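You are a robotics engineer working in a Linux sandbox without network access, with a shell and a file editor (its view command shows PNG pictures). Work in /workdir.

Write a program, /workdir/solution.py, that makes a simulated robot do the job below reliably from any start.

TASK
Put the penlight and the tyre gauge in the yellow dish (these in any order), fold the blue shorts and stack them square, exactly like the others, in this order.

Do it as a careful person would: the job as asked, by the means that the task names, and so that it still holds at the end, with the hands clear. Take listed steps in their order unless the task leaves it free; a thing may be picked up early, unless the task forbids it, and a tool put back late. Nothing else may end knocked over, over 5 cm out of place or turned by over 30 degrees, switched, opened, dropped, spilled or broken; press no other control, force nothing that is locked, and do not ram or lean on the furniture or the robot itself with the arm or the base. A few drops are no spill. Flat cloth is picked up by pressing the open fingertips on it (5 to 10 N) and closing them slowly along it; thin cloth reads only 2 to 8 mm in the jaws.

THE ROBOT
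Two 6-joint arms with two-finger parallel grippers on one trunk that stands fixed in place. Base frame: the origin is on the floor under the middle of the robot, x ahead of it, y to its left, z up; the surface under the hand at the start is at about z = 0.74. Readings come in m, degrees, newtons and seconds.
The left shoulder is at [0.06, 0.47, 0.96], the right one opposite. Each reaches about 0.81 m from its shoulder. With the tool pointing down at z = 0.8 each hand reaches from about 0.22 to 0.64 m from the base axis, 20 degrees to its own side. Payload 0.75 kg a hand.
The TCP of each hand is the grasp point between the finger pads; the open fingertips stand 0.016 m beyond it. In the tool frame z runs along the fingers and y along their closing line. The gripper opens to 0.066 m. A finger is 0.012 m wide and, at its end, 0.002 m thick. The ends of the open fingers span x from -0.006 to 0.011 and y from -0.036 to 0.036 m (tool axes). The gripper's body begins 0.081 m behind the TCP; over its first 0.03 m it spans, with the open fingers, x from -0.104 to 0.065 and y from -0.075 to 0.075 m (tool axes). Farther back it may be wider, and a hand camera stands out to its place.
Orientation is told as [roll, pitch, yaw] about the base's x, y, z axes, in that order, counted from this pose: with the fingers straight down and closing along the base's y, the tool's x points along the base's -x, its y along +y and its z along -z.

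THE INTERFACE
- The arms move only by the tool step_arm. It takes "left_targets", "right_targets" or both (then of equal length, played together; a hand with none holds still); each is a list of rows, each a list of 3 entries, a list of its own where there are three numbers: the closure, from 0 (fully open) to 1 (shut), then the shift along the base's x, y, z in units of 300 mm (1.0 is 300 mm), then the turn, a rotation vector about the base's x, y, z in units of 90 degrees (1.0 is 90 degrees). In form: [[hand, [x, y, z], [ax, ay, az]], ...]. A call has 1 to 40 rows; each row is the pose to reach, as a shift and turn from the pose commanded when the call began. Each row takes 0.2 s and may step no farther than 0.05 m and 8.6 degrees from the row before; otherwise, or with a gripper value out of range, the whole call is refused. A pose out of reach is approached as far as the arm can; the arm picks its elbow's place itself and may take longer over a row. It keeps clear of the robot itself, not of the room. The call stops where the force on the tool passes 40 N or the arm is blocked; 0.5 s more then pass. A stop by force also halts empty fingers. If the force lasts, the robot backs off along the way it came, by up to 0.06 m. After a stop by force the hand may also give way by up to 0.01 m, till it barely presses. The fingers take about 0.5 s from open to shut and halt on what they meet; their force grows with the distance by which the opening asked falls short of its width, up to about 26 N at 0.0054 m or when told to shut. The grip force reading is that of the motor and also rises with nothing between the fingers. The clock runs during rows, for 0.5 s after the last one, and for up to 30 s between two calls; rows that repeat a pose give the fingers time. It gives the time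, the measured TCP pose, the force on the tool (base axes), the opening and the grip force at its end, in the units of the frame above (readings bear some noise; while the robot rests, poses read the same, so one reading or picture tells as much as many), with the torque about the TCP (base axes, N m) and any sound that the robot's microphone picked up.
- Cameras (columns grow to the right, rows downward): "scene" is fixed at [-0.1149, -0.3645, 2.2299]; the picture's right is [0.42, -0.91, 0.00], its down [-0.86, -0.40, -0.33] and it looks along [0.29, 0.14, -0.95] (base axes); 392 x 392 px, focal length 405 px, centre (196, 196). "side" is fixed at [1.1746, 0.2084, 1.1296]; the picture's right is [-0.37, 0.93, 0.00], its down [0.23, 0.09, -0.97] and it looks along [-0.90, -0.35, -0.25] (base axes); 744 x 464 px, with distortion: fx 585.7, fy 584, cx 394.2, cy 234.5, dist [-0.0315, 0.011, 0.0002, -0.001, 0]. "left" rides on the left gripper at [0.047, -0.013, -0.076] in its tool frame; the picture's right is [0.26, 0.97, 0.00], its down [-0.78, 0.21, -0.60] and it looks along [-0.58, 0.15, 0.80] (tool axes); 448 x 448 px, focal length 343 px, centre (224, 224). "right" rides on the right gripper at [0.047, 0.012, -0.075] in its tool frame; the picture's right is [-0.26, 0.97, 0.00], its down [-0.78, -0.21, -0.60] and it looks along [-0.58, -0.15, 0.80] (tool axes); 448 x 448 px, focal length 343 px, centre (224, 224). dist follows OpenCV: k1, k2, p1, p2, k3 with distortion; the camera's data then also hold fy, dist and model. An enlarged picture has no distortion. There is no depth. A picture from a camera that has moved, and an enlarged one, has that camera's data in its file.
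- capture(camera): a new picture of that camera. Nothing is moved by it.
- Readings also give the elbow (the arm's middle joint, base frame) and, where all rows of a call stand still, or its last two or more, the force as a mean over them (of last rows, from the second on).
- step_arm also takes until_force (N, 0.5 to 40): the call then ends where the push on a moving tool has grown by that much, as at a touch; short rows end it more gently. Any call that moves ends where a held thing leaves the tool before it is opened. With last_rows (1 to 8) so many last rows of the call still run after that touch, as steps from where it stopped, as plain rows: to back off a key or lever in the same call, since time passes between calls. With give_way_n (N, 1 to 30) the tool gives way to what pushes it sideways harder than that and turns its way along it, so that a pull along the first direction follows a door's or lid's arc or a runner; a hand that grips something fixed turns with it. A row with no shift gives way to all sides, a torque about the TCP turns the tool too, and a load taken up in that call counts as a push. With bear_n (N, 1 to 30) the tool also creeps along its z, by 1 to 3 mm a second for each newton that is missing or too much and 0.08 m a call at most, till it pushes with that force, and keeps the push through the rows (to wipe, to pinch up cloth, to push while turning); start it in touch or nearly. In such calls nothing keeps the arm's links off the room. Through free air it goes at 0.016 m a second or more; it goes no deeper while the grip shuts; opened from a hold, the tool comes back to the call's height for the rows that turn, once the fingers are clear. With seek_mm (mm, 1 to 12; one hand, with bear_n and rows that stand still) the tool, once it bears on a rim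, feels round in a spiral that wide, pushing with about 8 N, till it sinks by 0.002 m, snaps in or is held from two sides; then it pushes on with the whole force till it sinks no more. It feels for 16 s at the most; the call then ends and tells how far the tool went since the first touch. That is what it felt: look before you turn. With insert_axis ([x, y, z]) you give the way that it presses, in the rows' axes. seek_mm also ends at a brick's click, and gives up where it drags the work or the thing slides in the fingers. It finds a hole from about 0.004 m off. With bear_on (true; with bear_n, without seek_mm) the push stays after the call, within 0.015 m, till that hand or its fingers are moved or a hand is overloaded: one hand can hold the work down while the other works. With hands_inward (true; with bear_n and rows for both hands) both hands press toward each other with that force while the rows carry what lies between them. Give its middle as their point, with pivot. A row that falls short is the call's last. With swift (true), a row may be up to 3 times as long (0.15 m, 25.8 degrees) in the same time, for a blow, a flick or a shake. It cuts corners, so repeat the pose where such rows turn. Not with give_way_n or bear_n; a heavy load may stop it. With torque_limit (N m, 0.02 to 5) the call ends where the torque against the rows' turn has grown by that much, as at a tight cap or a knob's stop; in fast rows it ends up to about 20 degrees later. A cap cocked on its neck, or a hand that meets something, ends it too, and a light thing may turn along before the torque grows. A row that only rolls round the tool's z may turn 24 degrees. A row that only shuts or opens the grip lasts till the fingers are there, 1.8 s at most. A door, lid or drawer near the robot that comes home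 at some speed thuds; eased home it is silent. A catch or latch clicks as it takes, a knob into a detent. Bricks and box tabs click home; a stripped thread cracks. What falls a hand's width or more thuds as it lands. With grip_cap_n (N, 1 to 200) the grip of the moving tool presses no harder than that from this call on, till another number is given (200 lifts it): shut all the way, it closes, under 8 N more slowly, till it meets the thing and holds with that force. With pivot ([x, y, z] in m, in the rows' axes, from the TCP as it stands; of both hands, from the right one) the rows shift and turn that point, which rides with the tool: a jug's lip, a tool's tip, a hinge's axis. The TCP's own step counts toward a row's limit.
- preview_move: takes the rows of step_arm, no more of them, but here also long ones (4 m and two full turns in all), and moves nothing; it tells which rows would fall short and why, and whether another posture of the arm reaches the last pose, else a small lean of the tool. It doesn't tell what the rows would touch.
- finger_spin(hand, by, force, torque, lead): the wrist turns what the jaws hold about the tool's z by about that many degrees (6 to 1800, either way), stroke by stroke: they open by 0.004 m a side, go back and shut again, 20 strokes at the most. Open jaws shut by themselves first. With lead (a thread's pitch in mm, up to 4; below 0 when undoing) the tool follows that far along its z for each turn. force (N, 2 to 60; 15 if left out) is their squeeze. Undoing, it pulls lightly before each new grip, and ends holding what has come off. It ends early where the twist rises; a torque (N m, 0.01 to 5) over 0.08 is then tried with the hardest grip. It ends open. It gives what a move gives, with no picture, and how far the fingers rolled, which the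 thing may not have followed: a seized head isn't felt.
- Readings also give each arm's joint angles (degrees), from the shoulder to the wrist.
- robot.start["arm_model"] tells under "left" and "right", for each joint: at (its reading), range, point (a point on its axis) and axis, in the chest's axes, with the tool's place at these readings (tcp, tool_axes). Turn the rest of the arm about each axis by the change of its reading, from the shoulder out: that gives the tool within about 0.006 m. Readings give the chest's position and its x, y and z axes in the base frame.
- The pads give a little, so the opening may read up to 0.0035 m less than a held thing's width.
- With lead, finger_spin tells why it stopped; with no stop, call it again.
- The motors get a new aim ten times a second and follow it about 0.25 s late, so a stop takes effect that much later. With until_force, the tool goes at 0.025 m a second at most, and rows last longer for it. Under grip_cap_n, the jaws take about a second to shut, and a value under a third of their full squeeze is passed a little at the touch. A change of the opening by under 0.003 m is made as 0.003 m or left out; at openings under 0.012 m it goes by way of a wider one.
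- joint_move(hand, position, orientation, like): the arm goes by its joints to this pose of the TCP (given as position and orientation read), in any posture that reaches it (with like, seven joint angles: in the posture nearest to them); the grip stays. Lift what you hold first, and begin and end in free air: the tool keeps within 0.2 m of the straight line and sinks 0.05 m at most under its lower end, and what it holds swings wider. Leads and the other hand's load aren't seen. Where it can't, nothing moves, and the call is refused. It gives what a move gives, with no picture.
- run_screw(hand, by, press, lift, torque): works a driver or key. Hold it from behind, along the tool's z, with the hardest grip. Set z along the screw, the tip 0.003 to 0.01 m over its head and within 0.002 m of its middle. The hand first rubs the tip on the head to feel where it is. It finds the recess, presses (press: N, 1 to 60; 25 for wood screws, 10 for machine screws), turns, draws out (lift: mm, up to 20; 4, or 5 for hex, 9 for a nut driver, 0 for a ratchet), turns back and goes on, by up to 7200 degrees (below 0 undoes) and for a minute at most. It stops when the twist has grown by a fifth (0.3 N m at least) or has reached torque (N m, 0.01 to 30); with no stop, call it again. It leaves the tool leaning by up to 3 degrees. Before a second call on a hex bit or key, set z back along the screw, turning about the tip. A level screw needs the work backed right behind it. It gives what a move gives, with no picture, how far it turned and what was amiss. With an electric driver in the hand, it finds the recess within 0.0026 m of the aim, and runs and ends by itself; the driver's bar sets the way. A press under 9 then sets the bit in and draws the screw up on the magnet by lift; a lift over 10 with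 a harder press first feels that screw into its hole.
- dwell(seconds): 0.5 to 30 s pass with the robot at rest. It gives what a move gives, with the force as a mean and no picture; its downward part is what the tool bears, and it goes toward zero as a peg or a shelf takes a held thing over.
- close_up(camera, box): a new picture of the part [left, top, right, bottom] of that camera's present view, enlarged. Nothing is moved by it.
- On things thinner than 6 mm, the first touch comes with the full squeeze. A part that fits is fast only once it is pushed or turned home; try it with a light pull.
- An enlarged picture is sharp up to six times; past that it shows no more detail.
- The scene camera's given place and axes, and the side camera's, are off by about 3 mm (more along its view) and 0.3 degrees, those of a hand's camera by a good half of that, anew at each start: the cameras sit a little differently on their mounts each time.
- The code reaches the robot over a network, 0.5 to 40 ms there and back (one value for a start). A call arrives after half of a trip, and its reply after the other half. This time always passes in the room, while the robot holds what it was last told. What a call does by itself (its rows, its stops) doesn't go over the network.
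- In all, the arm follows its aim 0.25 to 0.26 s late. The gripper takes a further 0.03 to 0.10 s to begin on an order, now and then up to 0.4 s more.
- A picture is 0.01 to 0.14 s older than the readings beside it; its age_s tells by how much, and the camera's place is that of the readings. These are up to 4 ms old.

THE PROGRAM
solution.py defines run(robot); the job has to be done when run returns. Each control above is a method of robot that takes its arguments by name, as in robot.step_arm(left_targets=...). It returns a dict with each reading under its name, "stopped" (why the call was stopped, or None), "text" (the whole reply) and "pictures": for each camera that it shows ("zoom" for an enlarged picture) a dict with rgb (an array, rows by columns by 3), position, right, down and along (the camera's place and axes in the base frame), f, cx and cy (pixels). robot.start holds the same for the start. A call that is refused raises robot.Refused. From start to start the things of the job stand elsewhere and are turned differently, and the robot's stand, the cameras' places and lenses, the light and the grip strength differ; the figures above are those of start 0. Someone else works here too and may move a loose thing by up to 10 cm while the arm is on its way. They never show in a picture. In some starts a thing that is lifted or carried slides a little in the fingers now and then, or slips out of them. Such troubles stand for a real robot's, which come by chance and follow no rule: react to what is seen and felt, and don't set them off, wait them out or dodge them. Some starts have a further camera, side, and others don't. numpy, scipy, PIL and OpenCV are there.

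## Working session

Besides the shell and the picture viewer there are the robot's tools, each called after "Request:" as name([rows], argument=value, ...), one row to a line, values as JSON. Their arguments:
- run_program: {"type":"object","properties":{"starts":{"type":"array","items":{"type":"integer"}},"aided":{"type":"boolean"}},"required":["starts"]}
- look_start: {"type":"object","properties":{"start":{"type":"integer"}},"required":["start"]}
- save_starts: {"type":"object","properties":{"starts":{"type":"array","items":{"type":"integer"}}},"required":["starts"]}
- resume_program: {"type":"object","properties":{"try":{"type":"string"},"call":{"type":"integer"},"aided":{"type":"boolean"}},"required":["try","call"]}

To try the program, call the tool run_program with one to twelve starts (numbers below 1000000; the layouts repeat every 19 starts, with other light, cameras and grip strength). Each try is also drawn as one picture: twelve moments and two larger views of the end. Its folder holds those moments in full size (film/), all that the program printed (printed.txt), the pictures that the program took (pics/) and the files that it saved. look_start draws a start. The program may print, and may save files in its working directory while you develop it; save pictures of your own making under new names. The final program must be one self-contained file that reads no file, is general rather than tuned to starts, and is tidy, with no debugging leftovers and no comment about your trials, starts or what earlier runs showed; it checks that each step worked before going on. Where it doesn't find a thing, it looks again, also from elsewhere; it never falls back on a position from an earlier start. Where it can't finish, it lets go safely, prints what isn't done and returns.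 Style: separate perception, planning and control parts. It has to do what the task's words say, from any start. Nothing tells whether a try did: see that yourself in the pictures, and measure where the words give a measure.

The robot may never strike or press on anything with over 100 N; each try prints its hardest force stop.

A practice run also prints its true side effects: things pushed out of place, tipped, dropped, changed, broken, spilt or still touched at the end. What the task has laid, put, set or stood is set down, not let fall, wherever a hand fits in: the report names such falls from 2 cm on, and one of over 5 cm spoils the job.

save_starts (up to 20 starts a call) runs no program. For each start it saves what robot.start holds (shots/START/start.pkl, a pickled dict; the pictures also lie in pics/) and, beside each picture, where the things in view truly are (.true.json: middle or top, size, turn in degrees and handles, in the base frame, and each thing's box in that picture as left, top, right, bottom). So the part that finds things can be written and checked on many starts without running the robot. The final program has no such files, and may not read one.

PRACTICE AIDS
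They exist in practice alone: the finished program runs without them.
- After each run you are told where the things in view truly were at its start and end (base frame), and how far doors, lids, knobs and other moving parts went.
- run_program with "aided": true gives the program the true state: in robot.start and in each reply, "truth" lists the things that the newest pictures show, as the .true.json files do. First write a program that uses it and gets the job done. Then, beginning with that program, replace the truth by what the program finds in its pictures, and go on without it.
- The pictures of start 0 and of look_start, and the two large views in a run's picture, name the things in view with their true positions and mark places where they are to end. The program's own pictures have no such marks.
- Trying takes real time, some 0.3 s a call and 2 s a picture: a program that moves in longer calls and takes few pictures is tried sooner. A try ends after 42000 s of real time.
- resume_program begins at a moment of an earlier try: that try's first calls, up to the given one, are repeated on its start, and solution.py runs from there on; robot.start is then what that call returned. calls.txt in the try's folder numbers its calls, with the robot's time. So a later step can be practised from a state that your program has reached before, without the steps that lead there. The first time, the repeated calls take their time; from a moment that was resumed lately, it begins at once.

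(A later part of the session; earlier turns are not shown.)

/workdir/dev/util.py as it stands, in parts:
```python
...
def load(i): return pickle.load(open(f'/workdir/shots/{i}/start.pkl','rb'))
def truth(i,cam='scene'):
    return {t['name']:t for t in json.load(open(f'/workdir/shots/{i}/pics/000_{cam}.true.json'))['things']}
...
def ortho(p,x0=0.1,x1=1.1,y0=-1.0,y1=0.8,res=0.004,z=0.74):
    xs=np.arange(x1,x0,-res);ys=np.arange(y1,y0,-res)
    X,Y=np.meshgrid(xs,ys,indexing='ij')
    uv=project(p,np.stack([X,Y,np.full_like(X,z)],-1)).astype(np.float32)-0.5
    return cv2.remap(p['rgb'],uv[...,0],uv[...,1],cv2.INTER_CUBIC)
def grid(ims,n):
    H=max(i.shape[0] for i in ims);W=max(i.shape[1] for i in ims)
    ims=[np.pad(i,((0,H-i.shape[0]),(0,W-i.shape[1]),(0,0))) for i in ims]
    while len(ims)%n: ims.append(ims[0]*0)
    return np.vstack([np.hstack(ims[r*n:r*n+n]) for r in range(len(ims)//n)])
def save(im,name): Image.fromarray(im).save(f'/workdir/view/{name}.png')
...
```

```bash
cd /workdir && cat src/b_perception.py src/c_control.py
```

```text
# ----------------------------------------------------------------------------
# Perception
# ----------------------------------------------------------------------------

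def project(picture, points):
    """Pixels (column, row) of points in the base frame, and their depths."""
    offset = np.asarray(points, float) - picture["position"]
    depth = offset @ picture["along"]
    scale = picture["f"] / np.maximum(depth, 1e-3)
    return np.stack([picture["cx"] + scale * (offset @ picture["right"]),
                     picture["cy"] + scale * (offset @ picture["down"])], -1), depth


class TopView:
    """A picture laid out on a level plane; columns run along x and rows along y."""

    def __init__(self, picture, centre, half, z=TABLE, cell=0.002):
        self.cell, self.z = cell, z
        self.origin = np.asarray(centre, float)[:2] - half
        steps = np.arange(int(2 * half / cell) + 1) * cell
        xs, ys = np.meshgrid(self.origin[0] + steps, self.origin[1] + steps)
        self.points = np.stack([xs, ys], -1)
        pixels, depth = project(picture, np.stack([xs, ys, np.full_like(xs, z)], -1))
        pixels = (pixels - 0.5).astype(np.float32)
        rows, columns = picture["rgb"].shape[:2]
        self.seen = (depth > 0.02) & (pixels >= 0).all(-1) & (pixels <= (columns - 1, rows - 1)).all(-1)
        self.rgb = cv2.remap(picture["rgb"].astype(np.float32), pixels, None, cv2.INTER_LINEAR) * self.seen[..., None]

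    def world(self, pixels):
        return self.origin + np.asarray(pixels, float) * self.cell

    def pixels(self, points):
        return (np.asarray(points, float)[..., :2] - self.origin) / self.cell

    def sample(self, image, points):
        columns, rows = np.moveaxis(np.clip(np.rint(self.pixels(points)).astype(int), 0, len(image) - 1), -1, 0)
        return image[rows, columns]

    def blue(self):
        red, _, blue = np.moveaxis(cv2.GaussianBlur(self.rgb, (0, 0), 0.8), -1, 0)
        return (blue - red > 0.16 * (blue + 10)) & self.seen


def largest_patch(mask):
    labels, count = ndimage.label(mask)
    return labels == 1 + np.argmax(np.bincount(labels.ravel())[1:]) if count else mask


def fit_outline(view, mask, corners, angles):
    """The frame in which an outline best matches a patch, and the mean distance between their edges."""
    signed = (ndimage.distance_transform_edt(~mask) - ndimage.distance_transform_edt(mask)) * view.cell
    clear = ndimage.binary_erosion(view.seen, iterations=3)
    outline = along_outline(corners)
    middle = outline.mean(axis=0)

    def misfit(pose):
        points = Frame(pose[:2], pose[2] * 500).world(outline - middle)
        gaps = ndimage.map_coordinates(signed, view.pixels(points).T[::-1], order=1, mode="nearest")
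        return np.where(view.sample(clear, points), gaps, 0.002)

    centre = view.points[mask].mean(axis=0)
    best = min((optimize.least_squares(misfit, [*centre, angle / 500], loss="soft_l1", f_scale=0.004, max_nfev=40)
                for angle in angles), key=lambda fit: fit.cost)
    frame = Frame(best.x[:2], best.x[2] * 500)
    return Frame(frame.world(-middle), wrapped(frame.angle)), float(np.abs(best.fun).mean())


class Cameras:
    def __init__(self, robot):
        self.robot = robot
        self.scene = robot.start.get("pictures", {}).get("scene") or self.picture("scene")

    def picture(self, camera):
        return self.robot.capture(camera=camera)["pictures"][camera]

    def enlarged(self, point, half):
        """An enlarged scene picture of the surroundings of a point."""
        centre, depth = project(self.scene, point)
        size = np.array(self.scene["rgb"].shape[1::-1])
        reach = min(half * self.scene["f"] / depth, size.min() // 2)
        centre = np.clip(centre, reach, size - reach)
        box = [int(value) for value in (*(centre - reach), *(centre + reach))]
        return self.robot.close_up(camera="scene", box=box)["pictures"]["zoom"]

    def top_view(self, centre, half, z=TABLE, cell=0.002):
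        return TopView(self.enlarged(at(centre, z), half), centre, half, z, cell)

# ----------------------------------------------------------------------------
# Control
# ----------------------------------------------------------------------------

Goal = namedtuple("Goal", "position axes closure", defaults=(None, None, None))
ROW_STEP, ROW_TURN = 0.048, 8.0
SHUT = 1.0


def closure_for(opening):
    return float(np.clip(1 - opening / FULL_OPENING, 0, 1))


class Arms:
    """Moves the arms through absolute poses and keeps track of what they were told."""

    def __init__(self, robot):
        self.robot = robot
        self.readings = robot.start if "left_position" in robot.start else robot.dwell(seconds=0.5)
        self.aim = {hand: Goal(self.position(hand), self.axes(hand), closure_for(self.opening(hand))) for hand in HANDS}

    def position(self, hand):
        return np.array(self.readings[hand + "_position"])

    def axes(self, hand):
        return Rotation.from_euler("xyz", self.readings[hand + "_orientation"], degrees=True).as_matrix() @ DOWN

    def force(self, hand):
        return np.array(self.readings[hand + "_contact_force"])

    def opening(self, hand):
        return self.readings[hand + "_opening"]

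    def grip_force(self, hand):
        return self.readings[hand + "_grip_force"]

    def error(self, hand):
        return self.position(hand) - self.aim[hand].position

    def move(self, *waypoints, step=ROW_STEP, hold=0, **options):
        """Goes through waypoints, each a Goal per hand. Tells whether the last was reached."""
        hands = [hand for hand in HANDS if any(hand in waypoint for waypoint in waypoints)]
        rows = [{hand: self.aim[hand] for hand in hands}]
        for waypoint in waypoints:
            rows += self._rows_between(rows[-1], waypoint, step)
        rows = rows[1:] + rows[-1:] * hold
        return all(self._play(rows[first:first + 40], options) for first in range(0, len(rows), 40))

    @staticmethod
    def _rows_between(start, waypoint, step):
        end = {hand: Goal(*(old if new is None else new for old, new in zip(goal, waypoint.get(hand, Goal()))))
               for hand, goal in start.items()}
        shift = {hand: np.asarray(end[hand].position) - start[hand].position for hand in start}
        turn = {hand: Rotation.from_matrix(end[hand].axes @ start[hand].axes.T).as_rotvec() for hand in start}
        count = max(int(np.ceil(max(np.linalg.norm(shift[hand]) / step,
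                                    np.degrees(np.linalg.norm(turn[hand])) / ROW_TURN, 1))) for hand in start)
        return [{hand: Goal(goal.position + share * shift[hand],
                            Rotation.from_rotvec(share * turn[hand]).as_matrix() @ goal.axes,
                            goal.closure + share * (end[hand].closure - goal.closure))
                 for hand, goal in start.items()} for share in np.arange(1, count + 1) / count]

    def _play(self, rows, options):
        targets = {}
        for hand in rows[0]:
            origin = self.aim[hand]
            targets[hand + "_targets"] = [
                [float(np.clip(row[hand].closure, 0, 1)), ((row[hand].position - origin.position) / 0.3).tolist(),
                 (Rotation.from_matrix(row[hand].axes @ origin.axes.T).as_rotvec() / (np.pi / 2)).tolist()]
                for row in rows]
        self.readings = self.robot.step_arm(**targets, **options)
        reached = not self.readings["stopped"] and "out of reach" not in self.readings["text"]
        for hand, goal in rows[-1].items():
            self.aim[hand] = goal if reached else Goal(self.position(hand), self.axes(hand), goal.closure)
        return reached

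    def carry(self, *places, **options):
        """Goes through places, each a (position, yaw[, lean]) per hand, leaning the tool as the reach demands."""
        waypoints, before = [], {hand: self.aim[hand].axes for hand in HANDS}
        for place in places:
            positions = {hand: np.array(wish[0], float) for hand, wish in place.items()}
            axes = choose_orientations(positions, {
                hand: carry_options(hand, positions[hand], *wish[1:], before=before[hand]) for hand, wish in place.items()})
            before.update(axes)
            waypoints.append({hand: Goal(positions[hand], axes[hand]) for hand in place})
        return self.move(*waypoints, **options)

    def shift(self, offsets, closure=None, **options):
        return self.move({hand: Goal(self.aim[hand].position + offset, None, closure)
                          for hand, offset in offsets.items()}, **options)

    def set_closure(self, hands, *closures, **options):
        return self.move(*({hand: Goal(closure=closure) for hand in hands} for closure in closures), **options)


Pinch = namedtuple("Pinch", "point line opening freedom", defaults=(0.045, 40))


class ClothHands:
    """Pinches cloth up from a surface, holds it and lets it go."""

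    PRESS = 9.0
    GRIP = 28.0
    HOVER = 0.04

    def __init__(self, arms):
        self.arms = arms
        self.yaw_offset = {}

    def hover(self, pinches, later_turn=0.0):
        """Brings the open fingers over the points and gives the tool positions at which they touch."""
        arms = self.arms
        axes = choose_orientations({hand: pinch.point + FINGERTIP * UP for hand, pinch in pinches.items()}, {
            hand: pinch_options(hand, pinch.point, pinch.line, pinch.freedom, later_turn) for hand, pinch in pinches.items()})
        touch = {hand: pinch.point - FINGERTIP * axes[hand][:, 2] for hand, pinch in pinches.items()}
        self.travel({hand: Goal(touch[hand] + self.HOVER * UP, axes[hand], closure_for(pinch.opening))
                     for hand, pinch in pinches.items()})
        for hand, pinch in pinches.items():
            self.yaw_offset[hand] = wrapped(yaw_of(axes[hand]) - pinch.line)
        return touch

    def travel(self, goals, height=TABLE + 0.16):
        """Takes empty hands to poses near the table by way of free air."""
        arms, waypoints = self.arms, [{}, {}, {}, {}]
        for hand, goal in goals.items():
            start = arms.aim[hand]
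            far = distance(start.position, goal.position) > 0.06
            rise = max(start.position[2], height if far else goal.position[2])
            end = at(goal.position, goal.position[2] + (0.05 if far else 0))
            first, last = yaw_of(start.axes), yaw_of(goal.axes)
            first_roll, last_roll = (posture(hand, pose.position, pose.axes).roll for pose in (start, goal))
            turn = wrapped(last - first)
            turn += 360 * np.round((bearing(hand, end) - bearing(hand, start.position) - (last_roll - first_roll) - turn) / 360)
            for waypoint, share in zip(waypoints, (1 / 3, 2 / 3)):
                position = start.position + share * (end - start.position)
                position[2] = max(position[2], rise - share * max(0, rise - height))
                lean = (1 - share) * start.axes[:, 2] + share * goal.axes[:, 2]
                wish = (first + share * turn, (np.degrees(np.arctan2(np.linalg.norm(lean[:2]), -lean[2])), heading(lean)))
                axes = choose_orientations({hand: position}, {hand: carry_options(hand, position, *wish)})[hand]
                waypoint[hand] = Goal(position, axes, goal.closure)
            waypoints[2][hand] = Goal(end, goal.axes, goal.closure)
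            waypoints[3][hand] = goal
        near = all(distance(arms.aim[hand].position, goal.position) <= 0.06
                   and angle_between(arms.aim[hand].axes, goal.axes) < 60 for hand, goal in goals.items())
        return arms.move(*waypoints[3 if near else 0:])

    def press(self, touch):
        """Presses the fingertips on the cloth."""
        arms = self.arms
        stiffness = {hand: np.interp(distance(point, SHOULDER[hand]), [0.35, 0.5, 0.7], [1800, 1200, 550])
                     for hand, point in touch.items()}
        aim = {hand: point - arms.error(hand) * [0.7, 0.7, 0] - self.PRESS / stiffness[hand] * UP
               for hand, point in touch.items()}
        arms.move({hand: Goal(aim[hand] + 0.018 * UP) for hand in aim}, {hand: Goal(aim[hand]) for hand in aim}, step=0.02)
        for _ in range(3):
            missing = {hand: self.PRESS + 1 - arms.force(hand)[2] for hand in aim}
            if max(missing.values()) < 4:
                break
            arms.shift({hand: -np.clip(missing[hand] / stiffness[hand], 0, 0.015) * UP for hand in aim})

    def gather(self, touch):
        """Shuts the pressed fingers and tells which hands hold cloth."""
        arms = self.arms
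        if not arms.set_closure(touch, SHUT, grip_cap_n=self.GRIP):
            arms.set_closure(touch, SHUT)
        arms.move({hand: Goal(point + 0.025 * UP) for hand, point in touch.items()}, step=0.02)
        self.tighten(touch)
        return {hand for hand in touch if self.holds(hand)}

    def pinch(self, pinches, later_turn=0.0):
        touch = self.hover(pinches, later_turn)
        self.press(touch)
        return len(self.gather(touch)) == len(pinches)

    def holds(self, hand):
        return 0.001 < self.arms.opening(hand) < 0.025

    def tighten(self, hands):
        weak = [hand for hand in hands if self.holds(hand) and self.arms.grip_force(hand) < 15]
        if weak:
            self.arms.set_closure(weak, 0.95, SHUT)

    def span(self):
        return float(np.linalg.norm(self.arms.position("left") - self.arms.position("right")))

    def stretch(self, longest, pull=7.5):
        """Moves the hands apart until the cloth is taut, and gives the span."""
        arms = self.arms
        while self.span() < longest:
            apart = unit(arms.position("left") - arms.position("right"))
            if (arms.force("right") - arms.force("left")) @ apart / 2 > pull:
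                break
            if not arms.shift({hand: 0.012 * SIDE[hand] * apart for hand in HANDS}):
                break
        return self.span()

    def release(self, hands, opening=0.045):
        arms = self.arms
        arms.set_closure(hands, closure_for(opening))
        arms.move({hand: Goal(arms.aim[hand].position - 0.06 * arms.aim[hand].axes[:, 2] + 0.02 * UP) for hand in hands})

    def park(self, hands=HANDS):
        self.travel({hand: Goal(np.array([0.24, 0.45 * SIDE[hand], 1.0]), tool_axes(0.0)) for hand in hands})
```

```bash
cd /workdir && cat dev/e8.py dev/e11.py dev/mk.sh dev/dbg.py dev/wrap.py
```

```text
class X:
    def __init__(s,r):
        s.r=r; s.a=Arms(r); s.h=ClothHands(s.a); s.c=Cameras(r)
        d=r.truth['yellow dish inside']['top']; s.xe=d[0]-0.085; s.dish=d
        s.me=IDS[round(s.c.scene['f'],1)]
    def U0(s):
        a,h,r=s.a,s.h,s.r; A,B,C,D,N=r.cloth(); t=r.truth['blue shorts']['centre']; s.ty=t[1]
        p=at(D[:2]+0.012*unit((t-D)[:2]),0.747)
        h.park(['right']); h.pinch({'left':Pinch(p,90,0.045,10)})
        a.carry({'left':([D[0],D[1]-0.03,1.1],0)}); h.tighten(['left'])
        a.carry({'left':([0.5,0.25,1.39],-25,(60,-25))})
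        xs=max(0.34,s.xe+0.05); y0=0.47-np.sqrt(0.63**2-(xs-0.06)**2); y1=0.17 if t[1]>0.2 else 0.1
        def W(p,d,t): return {'left':(p,bearing('left',p)+d,(t,bearing('left',p)))}
        for k,d in enumerate([15,60,-40,-100,15,160]):
            a.carry(W([xs,y0,1.37],d,85),hold=3)
            a.carry(W([xs,y0+0.02,1.27],d,60),W([xs+0.01,y1,1.025],d,0))
            p=s.c.enlarged(np.array([0.45,0.0,0.75]),0.36); A,B,C,D,N=r.cloth(); c=cover(p,C)
            log('TRY',k,d,'C-hand',C-a.position('left'),'cover',round(c,2))
            if c>0.46 or C[2]>0.78 or distance(C,SHOULDER['right'])>0.72 or C[0]<s.xe+0.03: continue
            v=unit((N-C)[:2]); n=left_of(v); n*=np.sign(n@(B-C)[:2])
            if not h.pinch({'right':Pinch(at(C[:2]+0.012*v+0.006*n,0.744),heading(v))}): h.release(['right']); h.park(['right']); continue
            a.carry({'left':([0.45,0.15,1.25],-20),'right':([0.45,-0.15,1.25],20)}); h.tighten(HANDS)
            w=h.stretch(0.4); s.c.picture('scene'); A,B,C,D,N=r.cloth(); log('SPAN',w)
            if max(A[2],B[2])<0.86 and C[2]>1.17: return w/2
            a.set_closure(['right'],0.3); h.park(['right'])
        raise Setback('no C')
    def sweep(s,w,o,phi,pts,yaw,**k):
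        "o: origin, phi: heading of the trailing cloth, pts: (along, height, tilt)"
        u=direction(phi); n=left_of(u)
        return s.a.carry(*[{h:(at(np.array(o)+x*u+SIDE[h]*w*n,TABLE+z),yaw[h]+phi,(t,phi)) for h in HANDS} for x,z,t in pts],**k)
    def U1(s,w,yc,F):
        L=0.455; o=[s.xe+0.03,yc]; a=0.19; b=(L-F)/2
        s.sweep(w,o,0,[(F+0.05,L+0.02,0),(F+0.02,L-0.02,0),(F-a-0.04,L-a+0.03,0),(F-a+b+0.04,L-a-b+0.01,0),(0.05,0.06,15),(-0.005,0.03,20)],{'left':-20,'right':20})
        s.h.release(HANDS); s.h.park()
    def gap(s,yc):
        v=s.c.top_view([s.xe+0.2,yc],0.33,0.745); m=v.blue(); A,B,C,D,N=s.r.cloth()
        u=unit(((A+B)/2-N)[:2]); n=left_of(u); M=(A+B)[:2]/2; out=[]
        for d in np.arange(0.06,-0.14,-0.005):
            ts=np.arange(-0.12,0.12,0.002); row=v.sample(m,M+d*u+ts[:,None]*n); i=np.flatnonzero(row)
            if len(i)>2 and np.diff(i).max()>1:
                k=np.argmax(np.diff(i)); out.append((d,(ts[i[k]]+ts[i[k+1]])/2,ts[i[k+1]]-ts[i[k]]))
        out=np.array(out).reshape(-1,3); log('GAP',[(int(d*1000),int(t*1000),int(g*1000)) for d,t,g in out[::2]])
        ok=out[out[:,2]<0.07]
        if len(ok)<5: return M-0.02*u,u,0.0
        ok=ok[4:]; k=np.argmax(ok[:,2]<0.047) if (ok[:,2]<0.047).any() else 0
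        return M+ok[k,0]*u+ok[k,1]*n,u,ok[k,2],M+ok[0,0]*u+ok[0,1]*n
    def hems(s,yc):
        a,h=s.a,s.h; p,u,g,*q=s.gap(yc)
        if g>0.022:
            t=h.hover({'right':Pinch(at(p,0.744),heading(u)+90,0.066)},-90); s.c.picture('right'); h.press(t)
            a.set_closure(['right'],closure_for(0.066-g+0.008)); a.move({'right':Goal(t['right']+0.05*UP)}); p=q[0]
        t=h.hover({'right':Pinch(at(p,0.744),heading(u)+90,0.06)},-90); s.c.picture('right'); h.press(t); h.gather(t)
    def U2(s,yc,tent):
        a,h=s.a,s.h; s.c.top_view([s.xe+0.2,yc],0.33); A,B,C,D,N=s.r.cloth(); u=unit(((A+B)/2-N)[:2])
        neck={'left':Pinch(at(N[:2]+0.015*u,0.744),heading(u)+90)}
        if tent:
            h.pinch(neck,-90); a.carry({'left':([N[0]-0.03,N[1],0.82],0)},{'left':([0.21,N[1],0.9],0)}); s.hems(yc)
        else:
            s.hems(yc); a.shift({'right':np.array([0.03,-0.03,0.02])}); h.pinch(neck,-90)
        s.c.picture('scene'); yaw={k:h.yaw_offset[k] for k in HANDS}
        mid=np.array([max(0.45,s.xe+0.2),yc])
        for phi,w,z in ((75,0.17,0.2),(40,0.185,0.32),(0,0.19,0.33)): s.sweep(w,mid,phi,[(0,z,0)],yaw) if False else None
        a.carry(*[{k:(at(mid+SIDE[k]*w*left_of(direction(phi)),TABLE+z),yaw[k]+phi) for k in HANDS} for phi,w,z in ((65,0.17,0.2),(35,0.185,0.32),(0,0.19,0.33))])
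        h.tighten(HANDS); w=h.stretch(0.46)/2; s.c.picture('side'); log('SPAN2',2*w)
        s.sweep(w,[s.xe+0.05,yc],0,[(0.33,0.31,0),(0.30,0.26,0),(0.04,0.06,15),(0,0.028,20)],yaw)
        h.release(HANDS); h.park(); s.c.top_view([s.xe+0.19,yc],0.3)
    def U4(s,yc):
        a,h=s.a,s.h; A,B,C,D,N=s.r.cloth(); n=unit(((C+D)/2-N)[:2]); u=-left_of(n)
        p=N[:2]+0.272*u+0.125*n
        h.pinch({'right':Pinch(at(p,0.748),heading(u)+180,0.05,25)},-90); y=h.yaw_offset['right']
        a.carry({'right':(at(p,1.07),y+heading(u)+180)},hold=2); s.c.picture('side'); s.c.top_view(p,0.3)
        pile=s.r.truth.get('folded blue shorts') or {'centre':[s.xe+0.35,s.dish[1]],'yaw':-90}
        phi=pile['yaw']+90; u=direction(phi); o=np.array(pile['centre'][:2])-0.13*u+0.03*left_of(u)
        a.carry(*[{'right':(at(o+x*u,0.772+z),y+phi,(t,phi))} for x,z,t in ((0.1,0.31,0),(0.28,0.30,0),(0.26,0.25,0),(0.04,0.06,15),(0,0.03,20))])
        h.release(['right']); s.h.travel({'right':Goal(np.array([0.25,-0.1,1.0]),tool_axes(40.))}); s.c.top_view(o+0.13*u,0.27)
def main(r):
    s=X(r); w=s.U0(); tent=s.me in (12,15,7,9,10)
    yc=0.08 if s.dish[1]>-0.35 or s.me==9 else -0.02 if s.ty>0.3 else -0.07
    s.U1(w,yc,min(0.36 if tent else 0.28,0.60-s.xe)); s.U2(yc,tent); s.U4(yc)
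class X:
    def __init__(s,r):
        s.r=r; s.a=Arms(r); s.h=ClothHands(s.a); s.c=Cameras(r)
        for h in HANDS: s.a.aim[h]=Goal(np.array([0.24,0.45*SIDE[h],1.0]),tool_axes(0.),closure_for(0.045))
        s.me=IDS[round(s.c.scene['f'],1)]
        s.xe,s.pile={7:(0.285,Frame(np.array([0.458,-0.386]),-4.1)),4:(0.285,Frame(np.array([0.595,-0.279]),-13.7))}[s.me]
    def sweep(s,w,o,phi,pts,yaw,**k):
        u=direction(phi); n=left_of(u)
        return s.a.carry(*[{h:(at(np.array(o)+x*u+SIDE[h]*w*n,TABLE+z),yaw[h]+phi,(t,phi)) for h in HANDS} for x,z,t in pts],**k)
    def U3(s,o,phi):
        a,h=s.a,s.h; v=s.c.top_view([s.xe+0.17,-0.05],0.33,0.75); A,B,C,D,N=s.r.cloth(); m=v.blue()
        lab,_=ndimage.label(m); m=lab==v.sample(lab,(N+A)[:2]/2)
        f,e=fit_outline(v,m,np.array([(0,0),(0.46,0),(0.46,0.30),(0.27,0.27),(0,0.19)]),(-90,)); log('STRIP',f,e)
        ts=np.arange(-0.05,0.35,0.002); i=np.flatnonzero(v.sample(m,f.world([(0.275,t) for t in ts]))); log(ts[i[0]],ts[i[-1]])
        P={'left':f.world((0.275,ts[i[0]]+0.022)),'right':f.world((0.275,ts[i[-1]]-0.02))}
        log(h.pinch({k:Pinch(at(P[k],0.747),f.angle,0.056,60) for k in HANDS},-90)); yaw=dict(h.yaw_offset); w=distance(*P.values())/2; mid=(P['left']+P['right'])/2
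        a.carry(*[{k:(at(mid+(0.09-p/1000,0)+SIDE[k]*w*left_of(direction(p)),TABLE+z),wrapped(yaw[k]+p-180)) for k in HANDS} for p,z in ((90,0.2),(75,0.31),(45,0.32),(phi,0.32))])
        w=h.stretch(0.28)/2; log('SPAN3',2*w); yaw={k:yaw[k]-180 for k in HANDS}
        s.sweep(w,o,phi,[(0.32,0.30,0),(0.30,0.25,0),(0.05,0.06,10),(0,0.032,10)],yaw)
    def pack(s,c,z=0.752):
        v=s.c.top_view(c,0.27,z); m=v.blue(); lab,_=ndimage.label(m); m=lab==v.sample(lab,np.array(c))
        f,e=fit_outline(v,m,FOLDED,(-15,15)); log('PACK',f,e); return v,m,f
    def push(s,p,ang,d,opening=0.064,yaw=None,z=0.741):
        a,h=s.a,s.h; u=direction(ang)
        t=h.hover({'right':Pinch(at(p,z),ang+90 if yaw is None else yaw,opening,10)})['right']; y=yaw_of(a.aim['right'].axes)
        a.move({'right':Goal(t+0.003*UP)},step=0.02); a.move({'right':Goal(t+0.003*UP+at(d*u,0))},step=0.015); a.shift({'right':at(-0.02*u,0)}); a.shift({'right':0.08*UP})
def main(r):
    s=X(r); a,h=s.a,s.h
    if s.me==7:
        s.U3([0.41,-0.15],25); h.release(['left']); h.park(['left']); s.c.top_view([0.55,-0.1],0.3); y=yaw_of(a.aim['right'].axes)
        a.carry(*[{'right':(p,y+d)} for p,d in (((0.53,-0.30,0.82),10),((0.59,-0.43,0.835),30))],step=0.03); s.c.top_view([0.55,-0.35],0.33)
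        a.carry(*[{'right':(p,y+d)} for p,d in (((0.61,-0.52,0.83),25),((0.58,-0.59,0.82),5),((0.53,-0.62,0.81),-10),((0.455,-0.63,0.80),-20))],step=0.03)
        h.release(['right']); h.park(['right']); s.c.top_view(s.pile.world([0.13,-0.1]),0.3,0.78)
    else:
        s.U3([0.39,-0.02],0); h.release(HANDS); h.park(); v,m,f=s.pack([0.52,-0.02])
        s.push(f.world([-0.025,-0.13]),f.angle,0.12); h.park(['right']); s.pack([0.62,-0.02])
        s.push(s.pile.world([0.24,-0.255]),s.pile.angle+180,0.12,0.0,s.pile.angle+90); h.park(['right']); s.c.top_view([0.66,-0.42],0.3)
        s.push(s.pile.world([0.06,0.035]),s.pile.angle-90,0.10); h.park(['right']); s.c.top_view([0.66,-0.42],0.3)
#!/bin/bash
cd /workdir; cat src/a_geometry.py src/b_perception.py src/c_control.py dev/dbg.py dev/ids.py dev/$1 dev/wrap.py > solution.py; python3 -m py_compile solution.py

import time,pickle
np.set_printoptions(precision=3,suppress=True,linewidth=200)
LOG=open('log.txt','w',buffering=1); T0=time.time()
def log(*a): print(*a,file=LOG)
class Spy:
    "robot wrapper that keeps the truth"
    def __init__(s,r): s._r=r; s.start=r.start; s.Refused=r.Refused; s.truth={}; s.keep(r.start); s.n=0
    def keep(s,r):
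        for t in sorted(r.get('truth') or [],key=lambda t:t.get('centre',[0,0,0])[2]): s.truth[t['name']]=t
    def __getattr__(s,n):
        def f(**k):
            r=getattr(s._r,n)(**k); s.n+=1
            if n in('capture','close_up'):
                s.keep(r); t=next((t for t in r.get('truth') or [] if t['name']=='blue shorts'),None)
                log(f'#{s.n} {n} {k.get("camera")}',*(('cloth',t['own_corners'],'neck',t['neck'],'open',t['lies_open'],'top',t['top_z']) if t else ()))
            return r
        return f
    def cloth(s):
        t=s.truth['blue shorts']; return (*np.array(t['own_corners']),np.array(t['neck']))
_play=Arms._play
def play(s,rows,options):
    import sys
    ok=_play(s,rows,options); f=sys._getframe(1); names=[]
    while f and len(names)<2:
        if f.f_code.co_name not in('<genexpr>','move','shift','carry','set_closure','play'): names.append(f.f_code.co_name)
        f=f.f_back
    o=f"#{s.robot.n} [{s.readings['clock']:.1f} rt{time.time()-T0:.0f}] {'<'.join(names)}"
    for h in rows[0]: o+=f" | {h[0]} {s.position(h)} e{np.round((s.position(h)-rows[-1][h].position)*1000).astype(int)} F{np.round(s.force(h)).astype(int)} o{s.opening(h)} g{s.grip_force(h):.0f} y{yaw_of(s.axes(h)):.0f} t{np.degrees(np.arccos(-s.axes(h)[2,2])):.0f}"
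    log(o)
    for l in s.readings['text'].split('\n'):
        if not l.startswith(('clock','left_','right_','chest','left joints','right joints','stops so far')): log('    >>',l.replace('out of reach, approached as far as the arm can','OOR')[:130])
    return ok
Arms._play=play
def cover(p,P,r=0.04):
    v=TopView(p,P,r,P[2]); return v.blue()[np.linalg.norm(v.points-P[:2],axis=-1)<r].mean()

def run(robot):
    import traceback
    try: main(Spy(robot))
    except Exception as e:
        log(traceback.format_exc()); print('ERR',repr(e)[:100])
```

```bash
cd /workdir && cat dev/util.py dev/rows.py dev/fake.py dev/ft8.py dev/t_pile.py; ls runs; ls shots/0 shots/0/pics; cat shots/0/pics/*scene*.true.json | head -80; ls runs/011_start7/pics
```

```text
import pickle,json,numpy as np,cv2
from PIL import Image
def load(i): return pickle.load(open(f'/workdir/shots/{i}/start.pkl','rb'))
def truth(i,cam='scene'):
    return {t['name']:t for t in json.load(open(f'/workdir/shots/{i}/pics/000_{cam}.true.json'))['things']}
def project(p,P):
    d=np.asarray(P,float)-np.asarray(p['position'])
    z=d@np.asarray(p['along']); x=d@np.asarray(p['right'])/z; y=d@np.asarray(p['down'])/z
    if p.get('dist') is not None:
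        k1,k2,p1,p2,k3=p['dist']; r=x*x+y*y; k=1+k1*r+k2*r*r+k3*r**3
        x,y=x*k+2*p1*x*y+p2*(r+2*x*x),y*k+p1*(r+2*y*y)+2*p2*x*y
    return np.stack([p['cx']+p['f']*x,p['cy']+p.get('fy',p['f'])*y],-1)
def ortho(p,x0=0.1,x1=1.1,y0=-1.0,y1=0.8,res=0.004,z=0.74):
    xs=np.arange(x1,x0,-res);ys=np.arange(y1,y0,-res)
    X,Y=np.meshgrid(xs,ys,indexing='ij')
    uv=project(p,np.stack([X,Y,np.full_like(X,z)],-1)).astype(np.float32)-0.5
    return cv2.remap(p['rgb'],uv[...,0],uv[...,1],cv2.INTER_CUBIC)
def grid(ims,n):
    H=max(i.shape[0] for i in ims);W=max(i.shape[1] for i in ims)
    ims=[np.pad(i,((0,H-i.shape[0]),(0,W-i.shape[1]),(0,0))) for i in ims]
    while len(ims)%n: ims.append(ims[0]*0)
    return np.vstack([np.hstack(ims[r*n:r*n+n]) for r in range(len(ims)//n)])
def save(im,name): Image.fromarray(im).save(f'/workdir/view/{name}.png')
def pic(path):
    p=json.load(open(path[:-4]+'.json')); p={k:(np.array(v) if isinstance(v,list) else v) for k,v in p.items()}
    p['rgb']=np.array(Image.open(path).convert('RGB')); return p
def back(p,uv,z):
    uv=np.asarray(uv,float); d=p['along']+((uv[...,0:1]-p['cx'])/p['f'])*p['right']+((uv[...,1:2]-p['cy'])/p['f'])*p['down']
    return p['position']+d*((z-p['position'][2])/d[...,2:3])
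import sys,glob,os
from util import *
# rows.py RUN size [pat] [first:last] : one row per start
run=sys.argv[1]; S=int(sys.argv[2]); pat=sys.argv[3] if len(sys.argv)>3 else '*zoom'; sl=sys.argv[4] if len(sys.argv)>4 else ':'
rows=[]
for d in [d for r in run.split(',') for d in sorted(glob.glob(f'/workdir/runs/{r}' if 'start' in r else f'/workdir/runs/{r}*'))]:
    fs=eval('[f for f in sorted(glob.glob(d+f"/pics/{pat}.png")) if not os.path.basename(f).startswith("000")]['+sl+']'); r=[]
    for f in fs:
        i=np.array(Image.open(f).convert('RGB')); k=S/max(i.shape[:2]); i=cv2.resize(i,None,fx=k,fy=k,interpolation=cv2.INTER_AREA if k<1 else cv2.INTER_CUBIC)
        i=np.clip(i*(245/max(np.percentile(i,98),120)),0,255).astype(np.uint8)
        cv2.putText(i,os.path.basename(d).replace('start','')+' '+os.path.basename(f)[:3],(3,14),0,0.5,(255,0,0),1); r.append(i)
    if r: rows.append(r)
n=max(map(len,rows)); save(grid([i for r in rows for i in r+[r[0]*0]*(n-len(r))],n),'a')
# kinematic stand-in for the robot: checks that solution.py's rows are legal and reachable
import sys,copy,json,os
sys.path.insert(0,'/workdir/dev'); from util import load,truth,pic
os.makedirs('/tmp/fk',exist_ok=True); os.chdir('/tmp/fk')
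exec(open('/workdir/solution.py').read())
class Fake:
    class Refused(Exception): pass
    def __init__(s,i):
        s.start=load(i); s.T=list({**truth(i,'side'),**truth(i)}.values()); s.start['truth']=s.T; s.r=dict(s.start); s.t=0
        s.c={h:(np.array(s.r[h+'_position']),Rotation.from_euler('xyz',s.r[h+'_orientation'],degrees=True).as_matrix()@DOWN) for h in HANDS}
    def step_arm(s,**k):
        c0=dict(s.c); n=len(k.get('left_targets') or k['right_targets']); assert n<=40; worst={}
        for i in range(n):
            for h in HANDS:
                if h+'_targets' not in k: continue
                g,d,w=k[h+'_targets'][i]; p=c0[h][0]+0.3*np.array(d); R=Rotation.from_rotvec(np.array(w)*np.pi/2).as_matrix()@c0[h][1]
                assert np.linalg.norm(p-s.c[h][0])<0.0501 and angle_between(R,s.c[h][1])<8.6
                s.c[h]=(p,R); worst[h]=min(worst.get(h,99),float(posture(h,p,R).slack))
                s.r[h+'_opening']=max(0.003,0.066*(1-g)); s.r[h+'_grip_force']=25.; s.r[h+'_position']=p; s.r[h+'_orientation']=Rotation.from_matrix(R@DOWN).as_euler('xyz',degrees=True); s.r[h+'_contact_force']=[0,-10*SIDE[h],12]
            worst['gap']=min(worst.get('gap',99),1000*float(clearance(s.c['left'][0],s.c['left'][1][None],s.c['right'][0],s.c['right'][1][None])[0,0]))
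        s.t+=0.2*n+0.5; bad={a:round(b) for a,b in worst.items() if b<0}
        return {**s.r,'clock':s.t,'stopped':None,'text':f'BAD {bad}' if bad else 'clock'}
    def capture(s,camera): return {'pictures':s.start['pictures'],'truth':s.T}
    def close_up(s,**k): return {'pictures':{'zoom':s.start['pictures']['scene']},'truth':s.T}
    def put(s,A,B,C,D,N):
        t=next(t for t in s.T if t['name']=='blue shorts'); t['own_corners']=[list(x) for x in (A,B,C,D)]; t['neck']=list(N)
    def parked(s):
        for h in HANDS: s.c[h]=(np.array([0.24,0.45*SIDE[h],1.0]),tool_axes(0.)); s.r[h+'_position']=s.c[h][0]; s.r[h+'_orientation']=[0,0,0]; s.start[h+'_position']=s.c[h][0]
        return s
exec(open('/workdir/dev/fake.py').read())
cover=lambda p,C:0.2
for i in (12,2,1,7):
    f=Fake(i); r=Spy(f); s=X(r); log('=====',i); yc={1:0.08,7:-0.07}.get(i,-0.02); xe=s.xe
    cap=f.close_up
    def cu(**k): f.put([.4,0,.74],[.4,-.2,.74],[.47,.07,.75],[.36,.17,1.],[.42,.15,.83]); return cap()
    def cp(camera): f.put([.4,0,.74],[.4,-.2,.74],[.47,.07,1.25],[.36,.17,1.],[.42,.15,.83]); return {'pictures':f.start['pictures'],'truth':f.T}
    f.close_up=cu; f.capture=cp; w=s.U0(); f.close_up=cap; del f.capture
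    tent=i in(12,7); F=min(0.36 if tent else 0.28,0.60-xe)
    s.U1(0.165,yc,F); G=xe+.03+(0.25 if tent else F)
    f.put([G,yc+.25,.74],[G,yc-.25,.74],[xe+.03,yc-.17,.74],[xe+.03,yc+.17,.74],[xe+.03,yc,.74]); s.U2(yc,tent)
    f.put([xe+.3,yc-.23,.74],[xe+.3,yc-.23,.74],[xe+.24,yc+.22,.74],[xe+.24,yc+.22,.74],[xe+.05,yc+.22,.74]); s.U4(yc)
import sys; sys.path.insert(0,'/workdir/dev')
from util import load,truth,grid,save
exec(open('/workdir/src/a_geometry.py').read()+open('/workdir/src/b_perception.py').read())
import time
ims=[]
for i in range(19):
    p=load(i)['pictures']['scene']; d=truth(i)['yellow dish inside']['top']
    v=TopView(p,[d[0]+0.28,d[1]],0.3,PILE_TOP); t=time.time(); f,e=fit_outline(v,largest_patch(v.blue()),FOLDED,(-20,0,20))
    print(i,np.round(f.origin,3),round(f.angle,1),round(e,4),'NR',np.round(f.world(FOLDED[-1]),2),'FL',np.round(f.world(FOLDED[1]),2),'reach FL %.2f FR %.2f'%(distance(f.world(FOLDED[1]),SHOULDER['right']),distance(f.world(FOLDED[2]),SHOULDER['right'])),'%.2fs'%(time.time()-t))
002_start1
003_start1
004_start12
004_start16
004_start2
004_start7
005_start12
006_start12
007_start1
007_start10
007_start12
007_start15
007_start16
007_start2
007_start4
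007_start7
007_start8
007_start9
008_start1
008_start12
008_start15
008_start16
008_start2
008_start4
008_start7
008_start9
009_start0
009_start1
009_start12
009_start15
009_start16
009_start2
009_start4
009_start9
010_start1
010_start12
010_start15
010_start16
010_start2
010_start4
010_start7
010_start9
011_start1
011_start12
011_start15
011_start16
011_start2
011_start4
011_start7
011_start9
012_start7
013_start4
014_start7
015_start4
016_start7
017_start7
018_start4
shots/0:
pics
start.pkl

shots/0/pics:
000_left.json
000_left.png
000_left.true.json
000_right.json
000_right.png
000_right.true.json
000_scene.json
000_scene.png
000_scene.true.json
000_side.json
000_side.png
000_side.true.json
{"time_s": 0.0, "things": [{"name": "penlight", "centre": [0.282, 0.1, 0.751], "size": [0.08, 0.025, 0.022], "yaw": -90.0, "tilt": 0, "foot_top_z": [0.74, 0.762], "box": [120, 176, 141, 189]}, {"name": "yellow dish inside", "top": [0.32, -0.67, 0.744], "size": [0.134, 0.084], "yaw": -90.0}, {"name": "tyre gauge", "centre": [0.343, 0.278, 0.749], "size": [0.077, 0.026, 0.018], "yaw": -22.0, "tilt": 0, "foot_top_z": [0.74, 0.758], "box": [89, 145, 106, 160]}, {"name": "blue shorts", "centre": [0.521, 0.103, 0.777], "corners": [[0.416, 0.16, 0.745], [0.444, 0.012, 0.777], [0.669, 0.062, 0.746], [0.646, 0.181, 0.747]], "top_z": 0.859, "own_corners": [[0.509, 0.058, 0.745], [0.639, 0.064, 0.745], [0.64, 0.168, 0.75], [0.493, 0.197, 0.746]], "lies_open": 0.18, "neck": [0.597, 0.122, 0.745], "box": [130, 100, 184, 154]}, {"name": "grey laundry tray", "centre": [0.542, 0.109, 0.762], "size": [0.3, 0.23, 0.045], "yaw": -1.0, "tilt": 0, "foot_top_z": [0.74, 0.785], "box": [115, 84, 199, 169]}]}000_left.json
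000_left.png
000_right.json
000_right.png
000_scene.json
000_scene.png
000_side.json
000_side.png
013_zoom.json
013_zoom.png
024_scene.json
024_scene.png
031_zoom.json
031_zoom.png
038_zoom.json
038_zoom.png
041_right.json
041_right.png
046_right.json
046_right.png
053_scene.json
053_scene.png
058_side.json
058_side.png
064_zoom.json
064_zoom.png
073_side.json
073_side.png
074_zoom.json
074_zoom.png
081_zoom.json
081_zoom.png
```

View /workdir/start0/pics/000_scene.png

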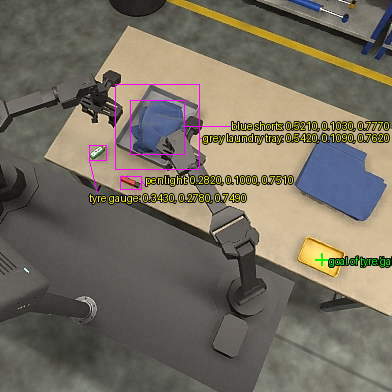

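```bash
cd /workdir/dev && python3 -c "
from util import *
ims=[]
for i in range(19):
    p=load(i)['pictures']['scene']; im=ortho(p,0.1,1.1,-0.95,0.85,0.0045); cv2.putText(im,str(i),(3,14),0,0.5,(255,0,0),1); ims.append(im)
    t={**truth(i,'side'),**truth(i)} if 'side' in load(i)['pictures'] else truth(i)
    print(i,*[(k[:6],v.get('centre',v.get('top'))[:2],v.get('yaw')) for k,v in t.items() if k!='blue shorts'])
save(grid(ims,4),'a')"
```

```text
0 ('penlig', [0.282, 0.1], -90.0) ('yellow', [0.32, -0.67], -90.0) ('tyre g', [0.343, 0.278], -22.0) ('grey l', [0.542, 0.109], -1.0)
1 ('penlig', [0.301, 0.319], 115.0) ('yellow', [0.27, -0.32], -90.0) ('tyre g', [0.29, 0.574], 156.0) ('grey l', [0.534, 0.51], -3.0) ('yellow', [0.27, -0.32], -90.0) ('folded', [0.525, -0.272], -95.0)
2 ('penlig', [0.461, 0.478], 80.0) ('yellow', [0.42, -0.37], -90.0) ('tyre g', [0.399, 0.481], -108.0) ('grey l', [0.665, 0.421], -2.0)
3 ('penlig', [0.283, 0.304], 177.0) ('yellow', [0.27, -0.52], -90.0) ('tyre g', [0.39, 0.041], -26.0) ('grey l', [0.509, 0.257], 10.0)
4 ('penlig', [0.353, 0.516], 118.0) ('yellow', [0.37, -0.42], -90.0) ('tyre g', [0.527, 0.224], -26.0)
5 ('penlig', [0.288, 0.385], 64.0) ('yellow', [0.27, -0.42], -90.0) ('tyre g', [0.374, 0.292], 168.0) ('grey l', [0.489, 0.472], 1.0) ('folded', [0.504, -0.313], -65.0)
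6 ('penlig', [0.247, 0.429], -25.0) ('yellow', [0.27, -0.52], -90.0) ('tyre g', [0.256, 0.14], 108.0) ('grey l', [0.485, 0.27], 1.0)
7 ('penlig', [0.384, 0.471], -126.0) ('yellow', [0.37, -0.52], -90.0) ('tyre g', [0.381, 0.287], 149.0) ('grey l', [0.621, 0.298], -12.0)
8 ('penlig', [0.439, 0.425], 111.0) ('yellow', [0.42, -0.37], -90.0) ('tyre g', [0.399, 0.305], 105.0)
9 ('penlig', [0.248, 0.442], -69.0) ('yellow', [0.27, -0.42], -90.0) ('tyre g', [0.27, 0.209], -80.0) ('grey l', [0.497, 0.476], -9.0)
10 ('penlig', [0.364, 0.427], 51.0) ('yellow', [0.37, -0.52], -90.0) ('tyre g', [0.414, 0.131], 51.0) ('grey l', [0.579, 0.371], -7.0)
11 ('penlig', [0.296, 0.329], 124.0) ('yellow', [0.27, -0.57], -90.0) ('tyre g', [0.268, 0.089], -159.0) ('grey l', [0.516, 0.306], -9.0)
12 ('penlig', [0.296, 0.483], 156.0) ('yellow', [0.32, -0.47], -90.0) ('tyre g', [0.33, 0.408], -32.0) ('grey l', [0.577, 0.402], -14.0)
13 ('penlig', [0.425, 0.517], -106.0) ('yellow', [0.42, -0.37], -90.0) ('tyre g', [0.37, 0.393], 66.0)
14 ('penlig', [0.311, 0.447], -97.0) ('yellow', [0.32, -0.57], -90.0) ('tyre g', [0.282, 0.133], 89.0) ('grey l', [0.498, 0.209], 19.0)
15 ('penlig', [0.378, 0.395], -77.0) ('yellow', [0.37, -0.42], -90.0) ('tyre g', [0.548, 0.2], -18.0) ('grey l', [0.614, 0.466], 1.0)
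16 ('penlig', [0.319, 0.287], 78.0) ('yellow', [0.32, -0.47], -90.0) ('tyre g', [0.319, 0.458], 155.0) ('grey l', [0.566, 0.334], 23.0)
17 ('penlig', [0.333, 0.387], -26.0) ('yellow', [0.32, -0.57], -90.0) ('tyre g', [0.339, 0.176], -144.0) ('grey l', [0.56, 0.226], 2.0)
18 ('penlig', [0.245, 0.14], 156.0) ('yellow', [0.27, -0.62], -90.0) ('tyre g', [0.244, 0.372], 61.0) ('grey l', [0.469, 0.269], -6.0)
```

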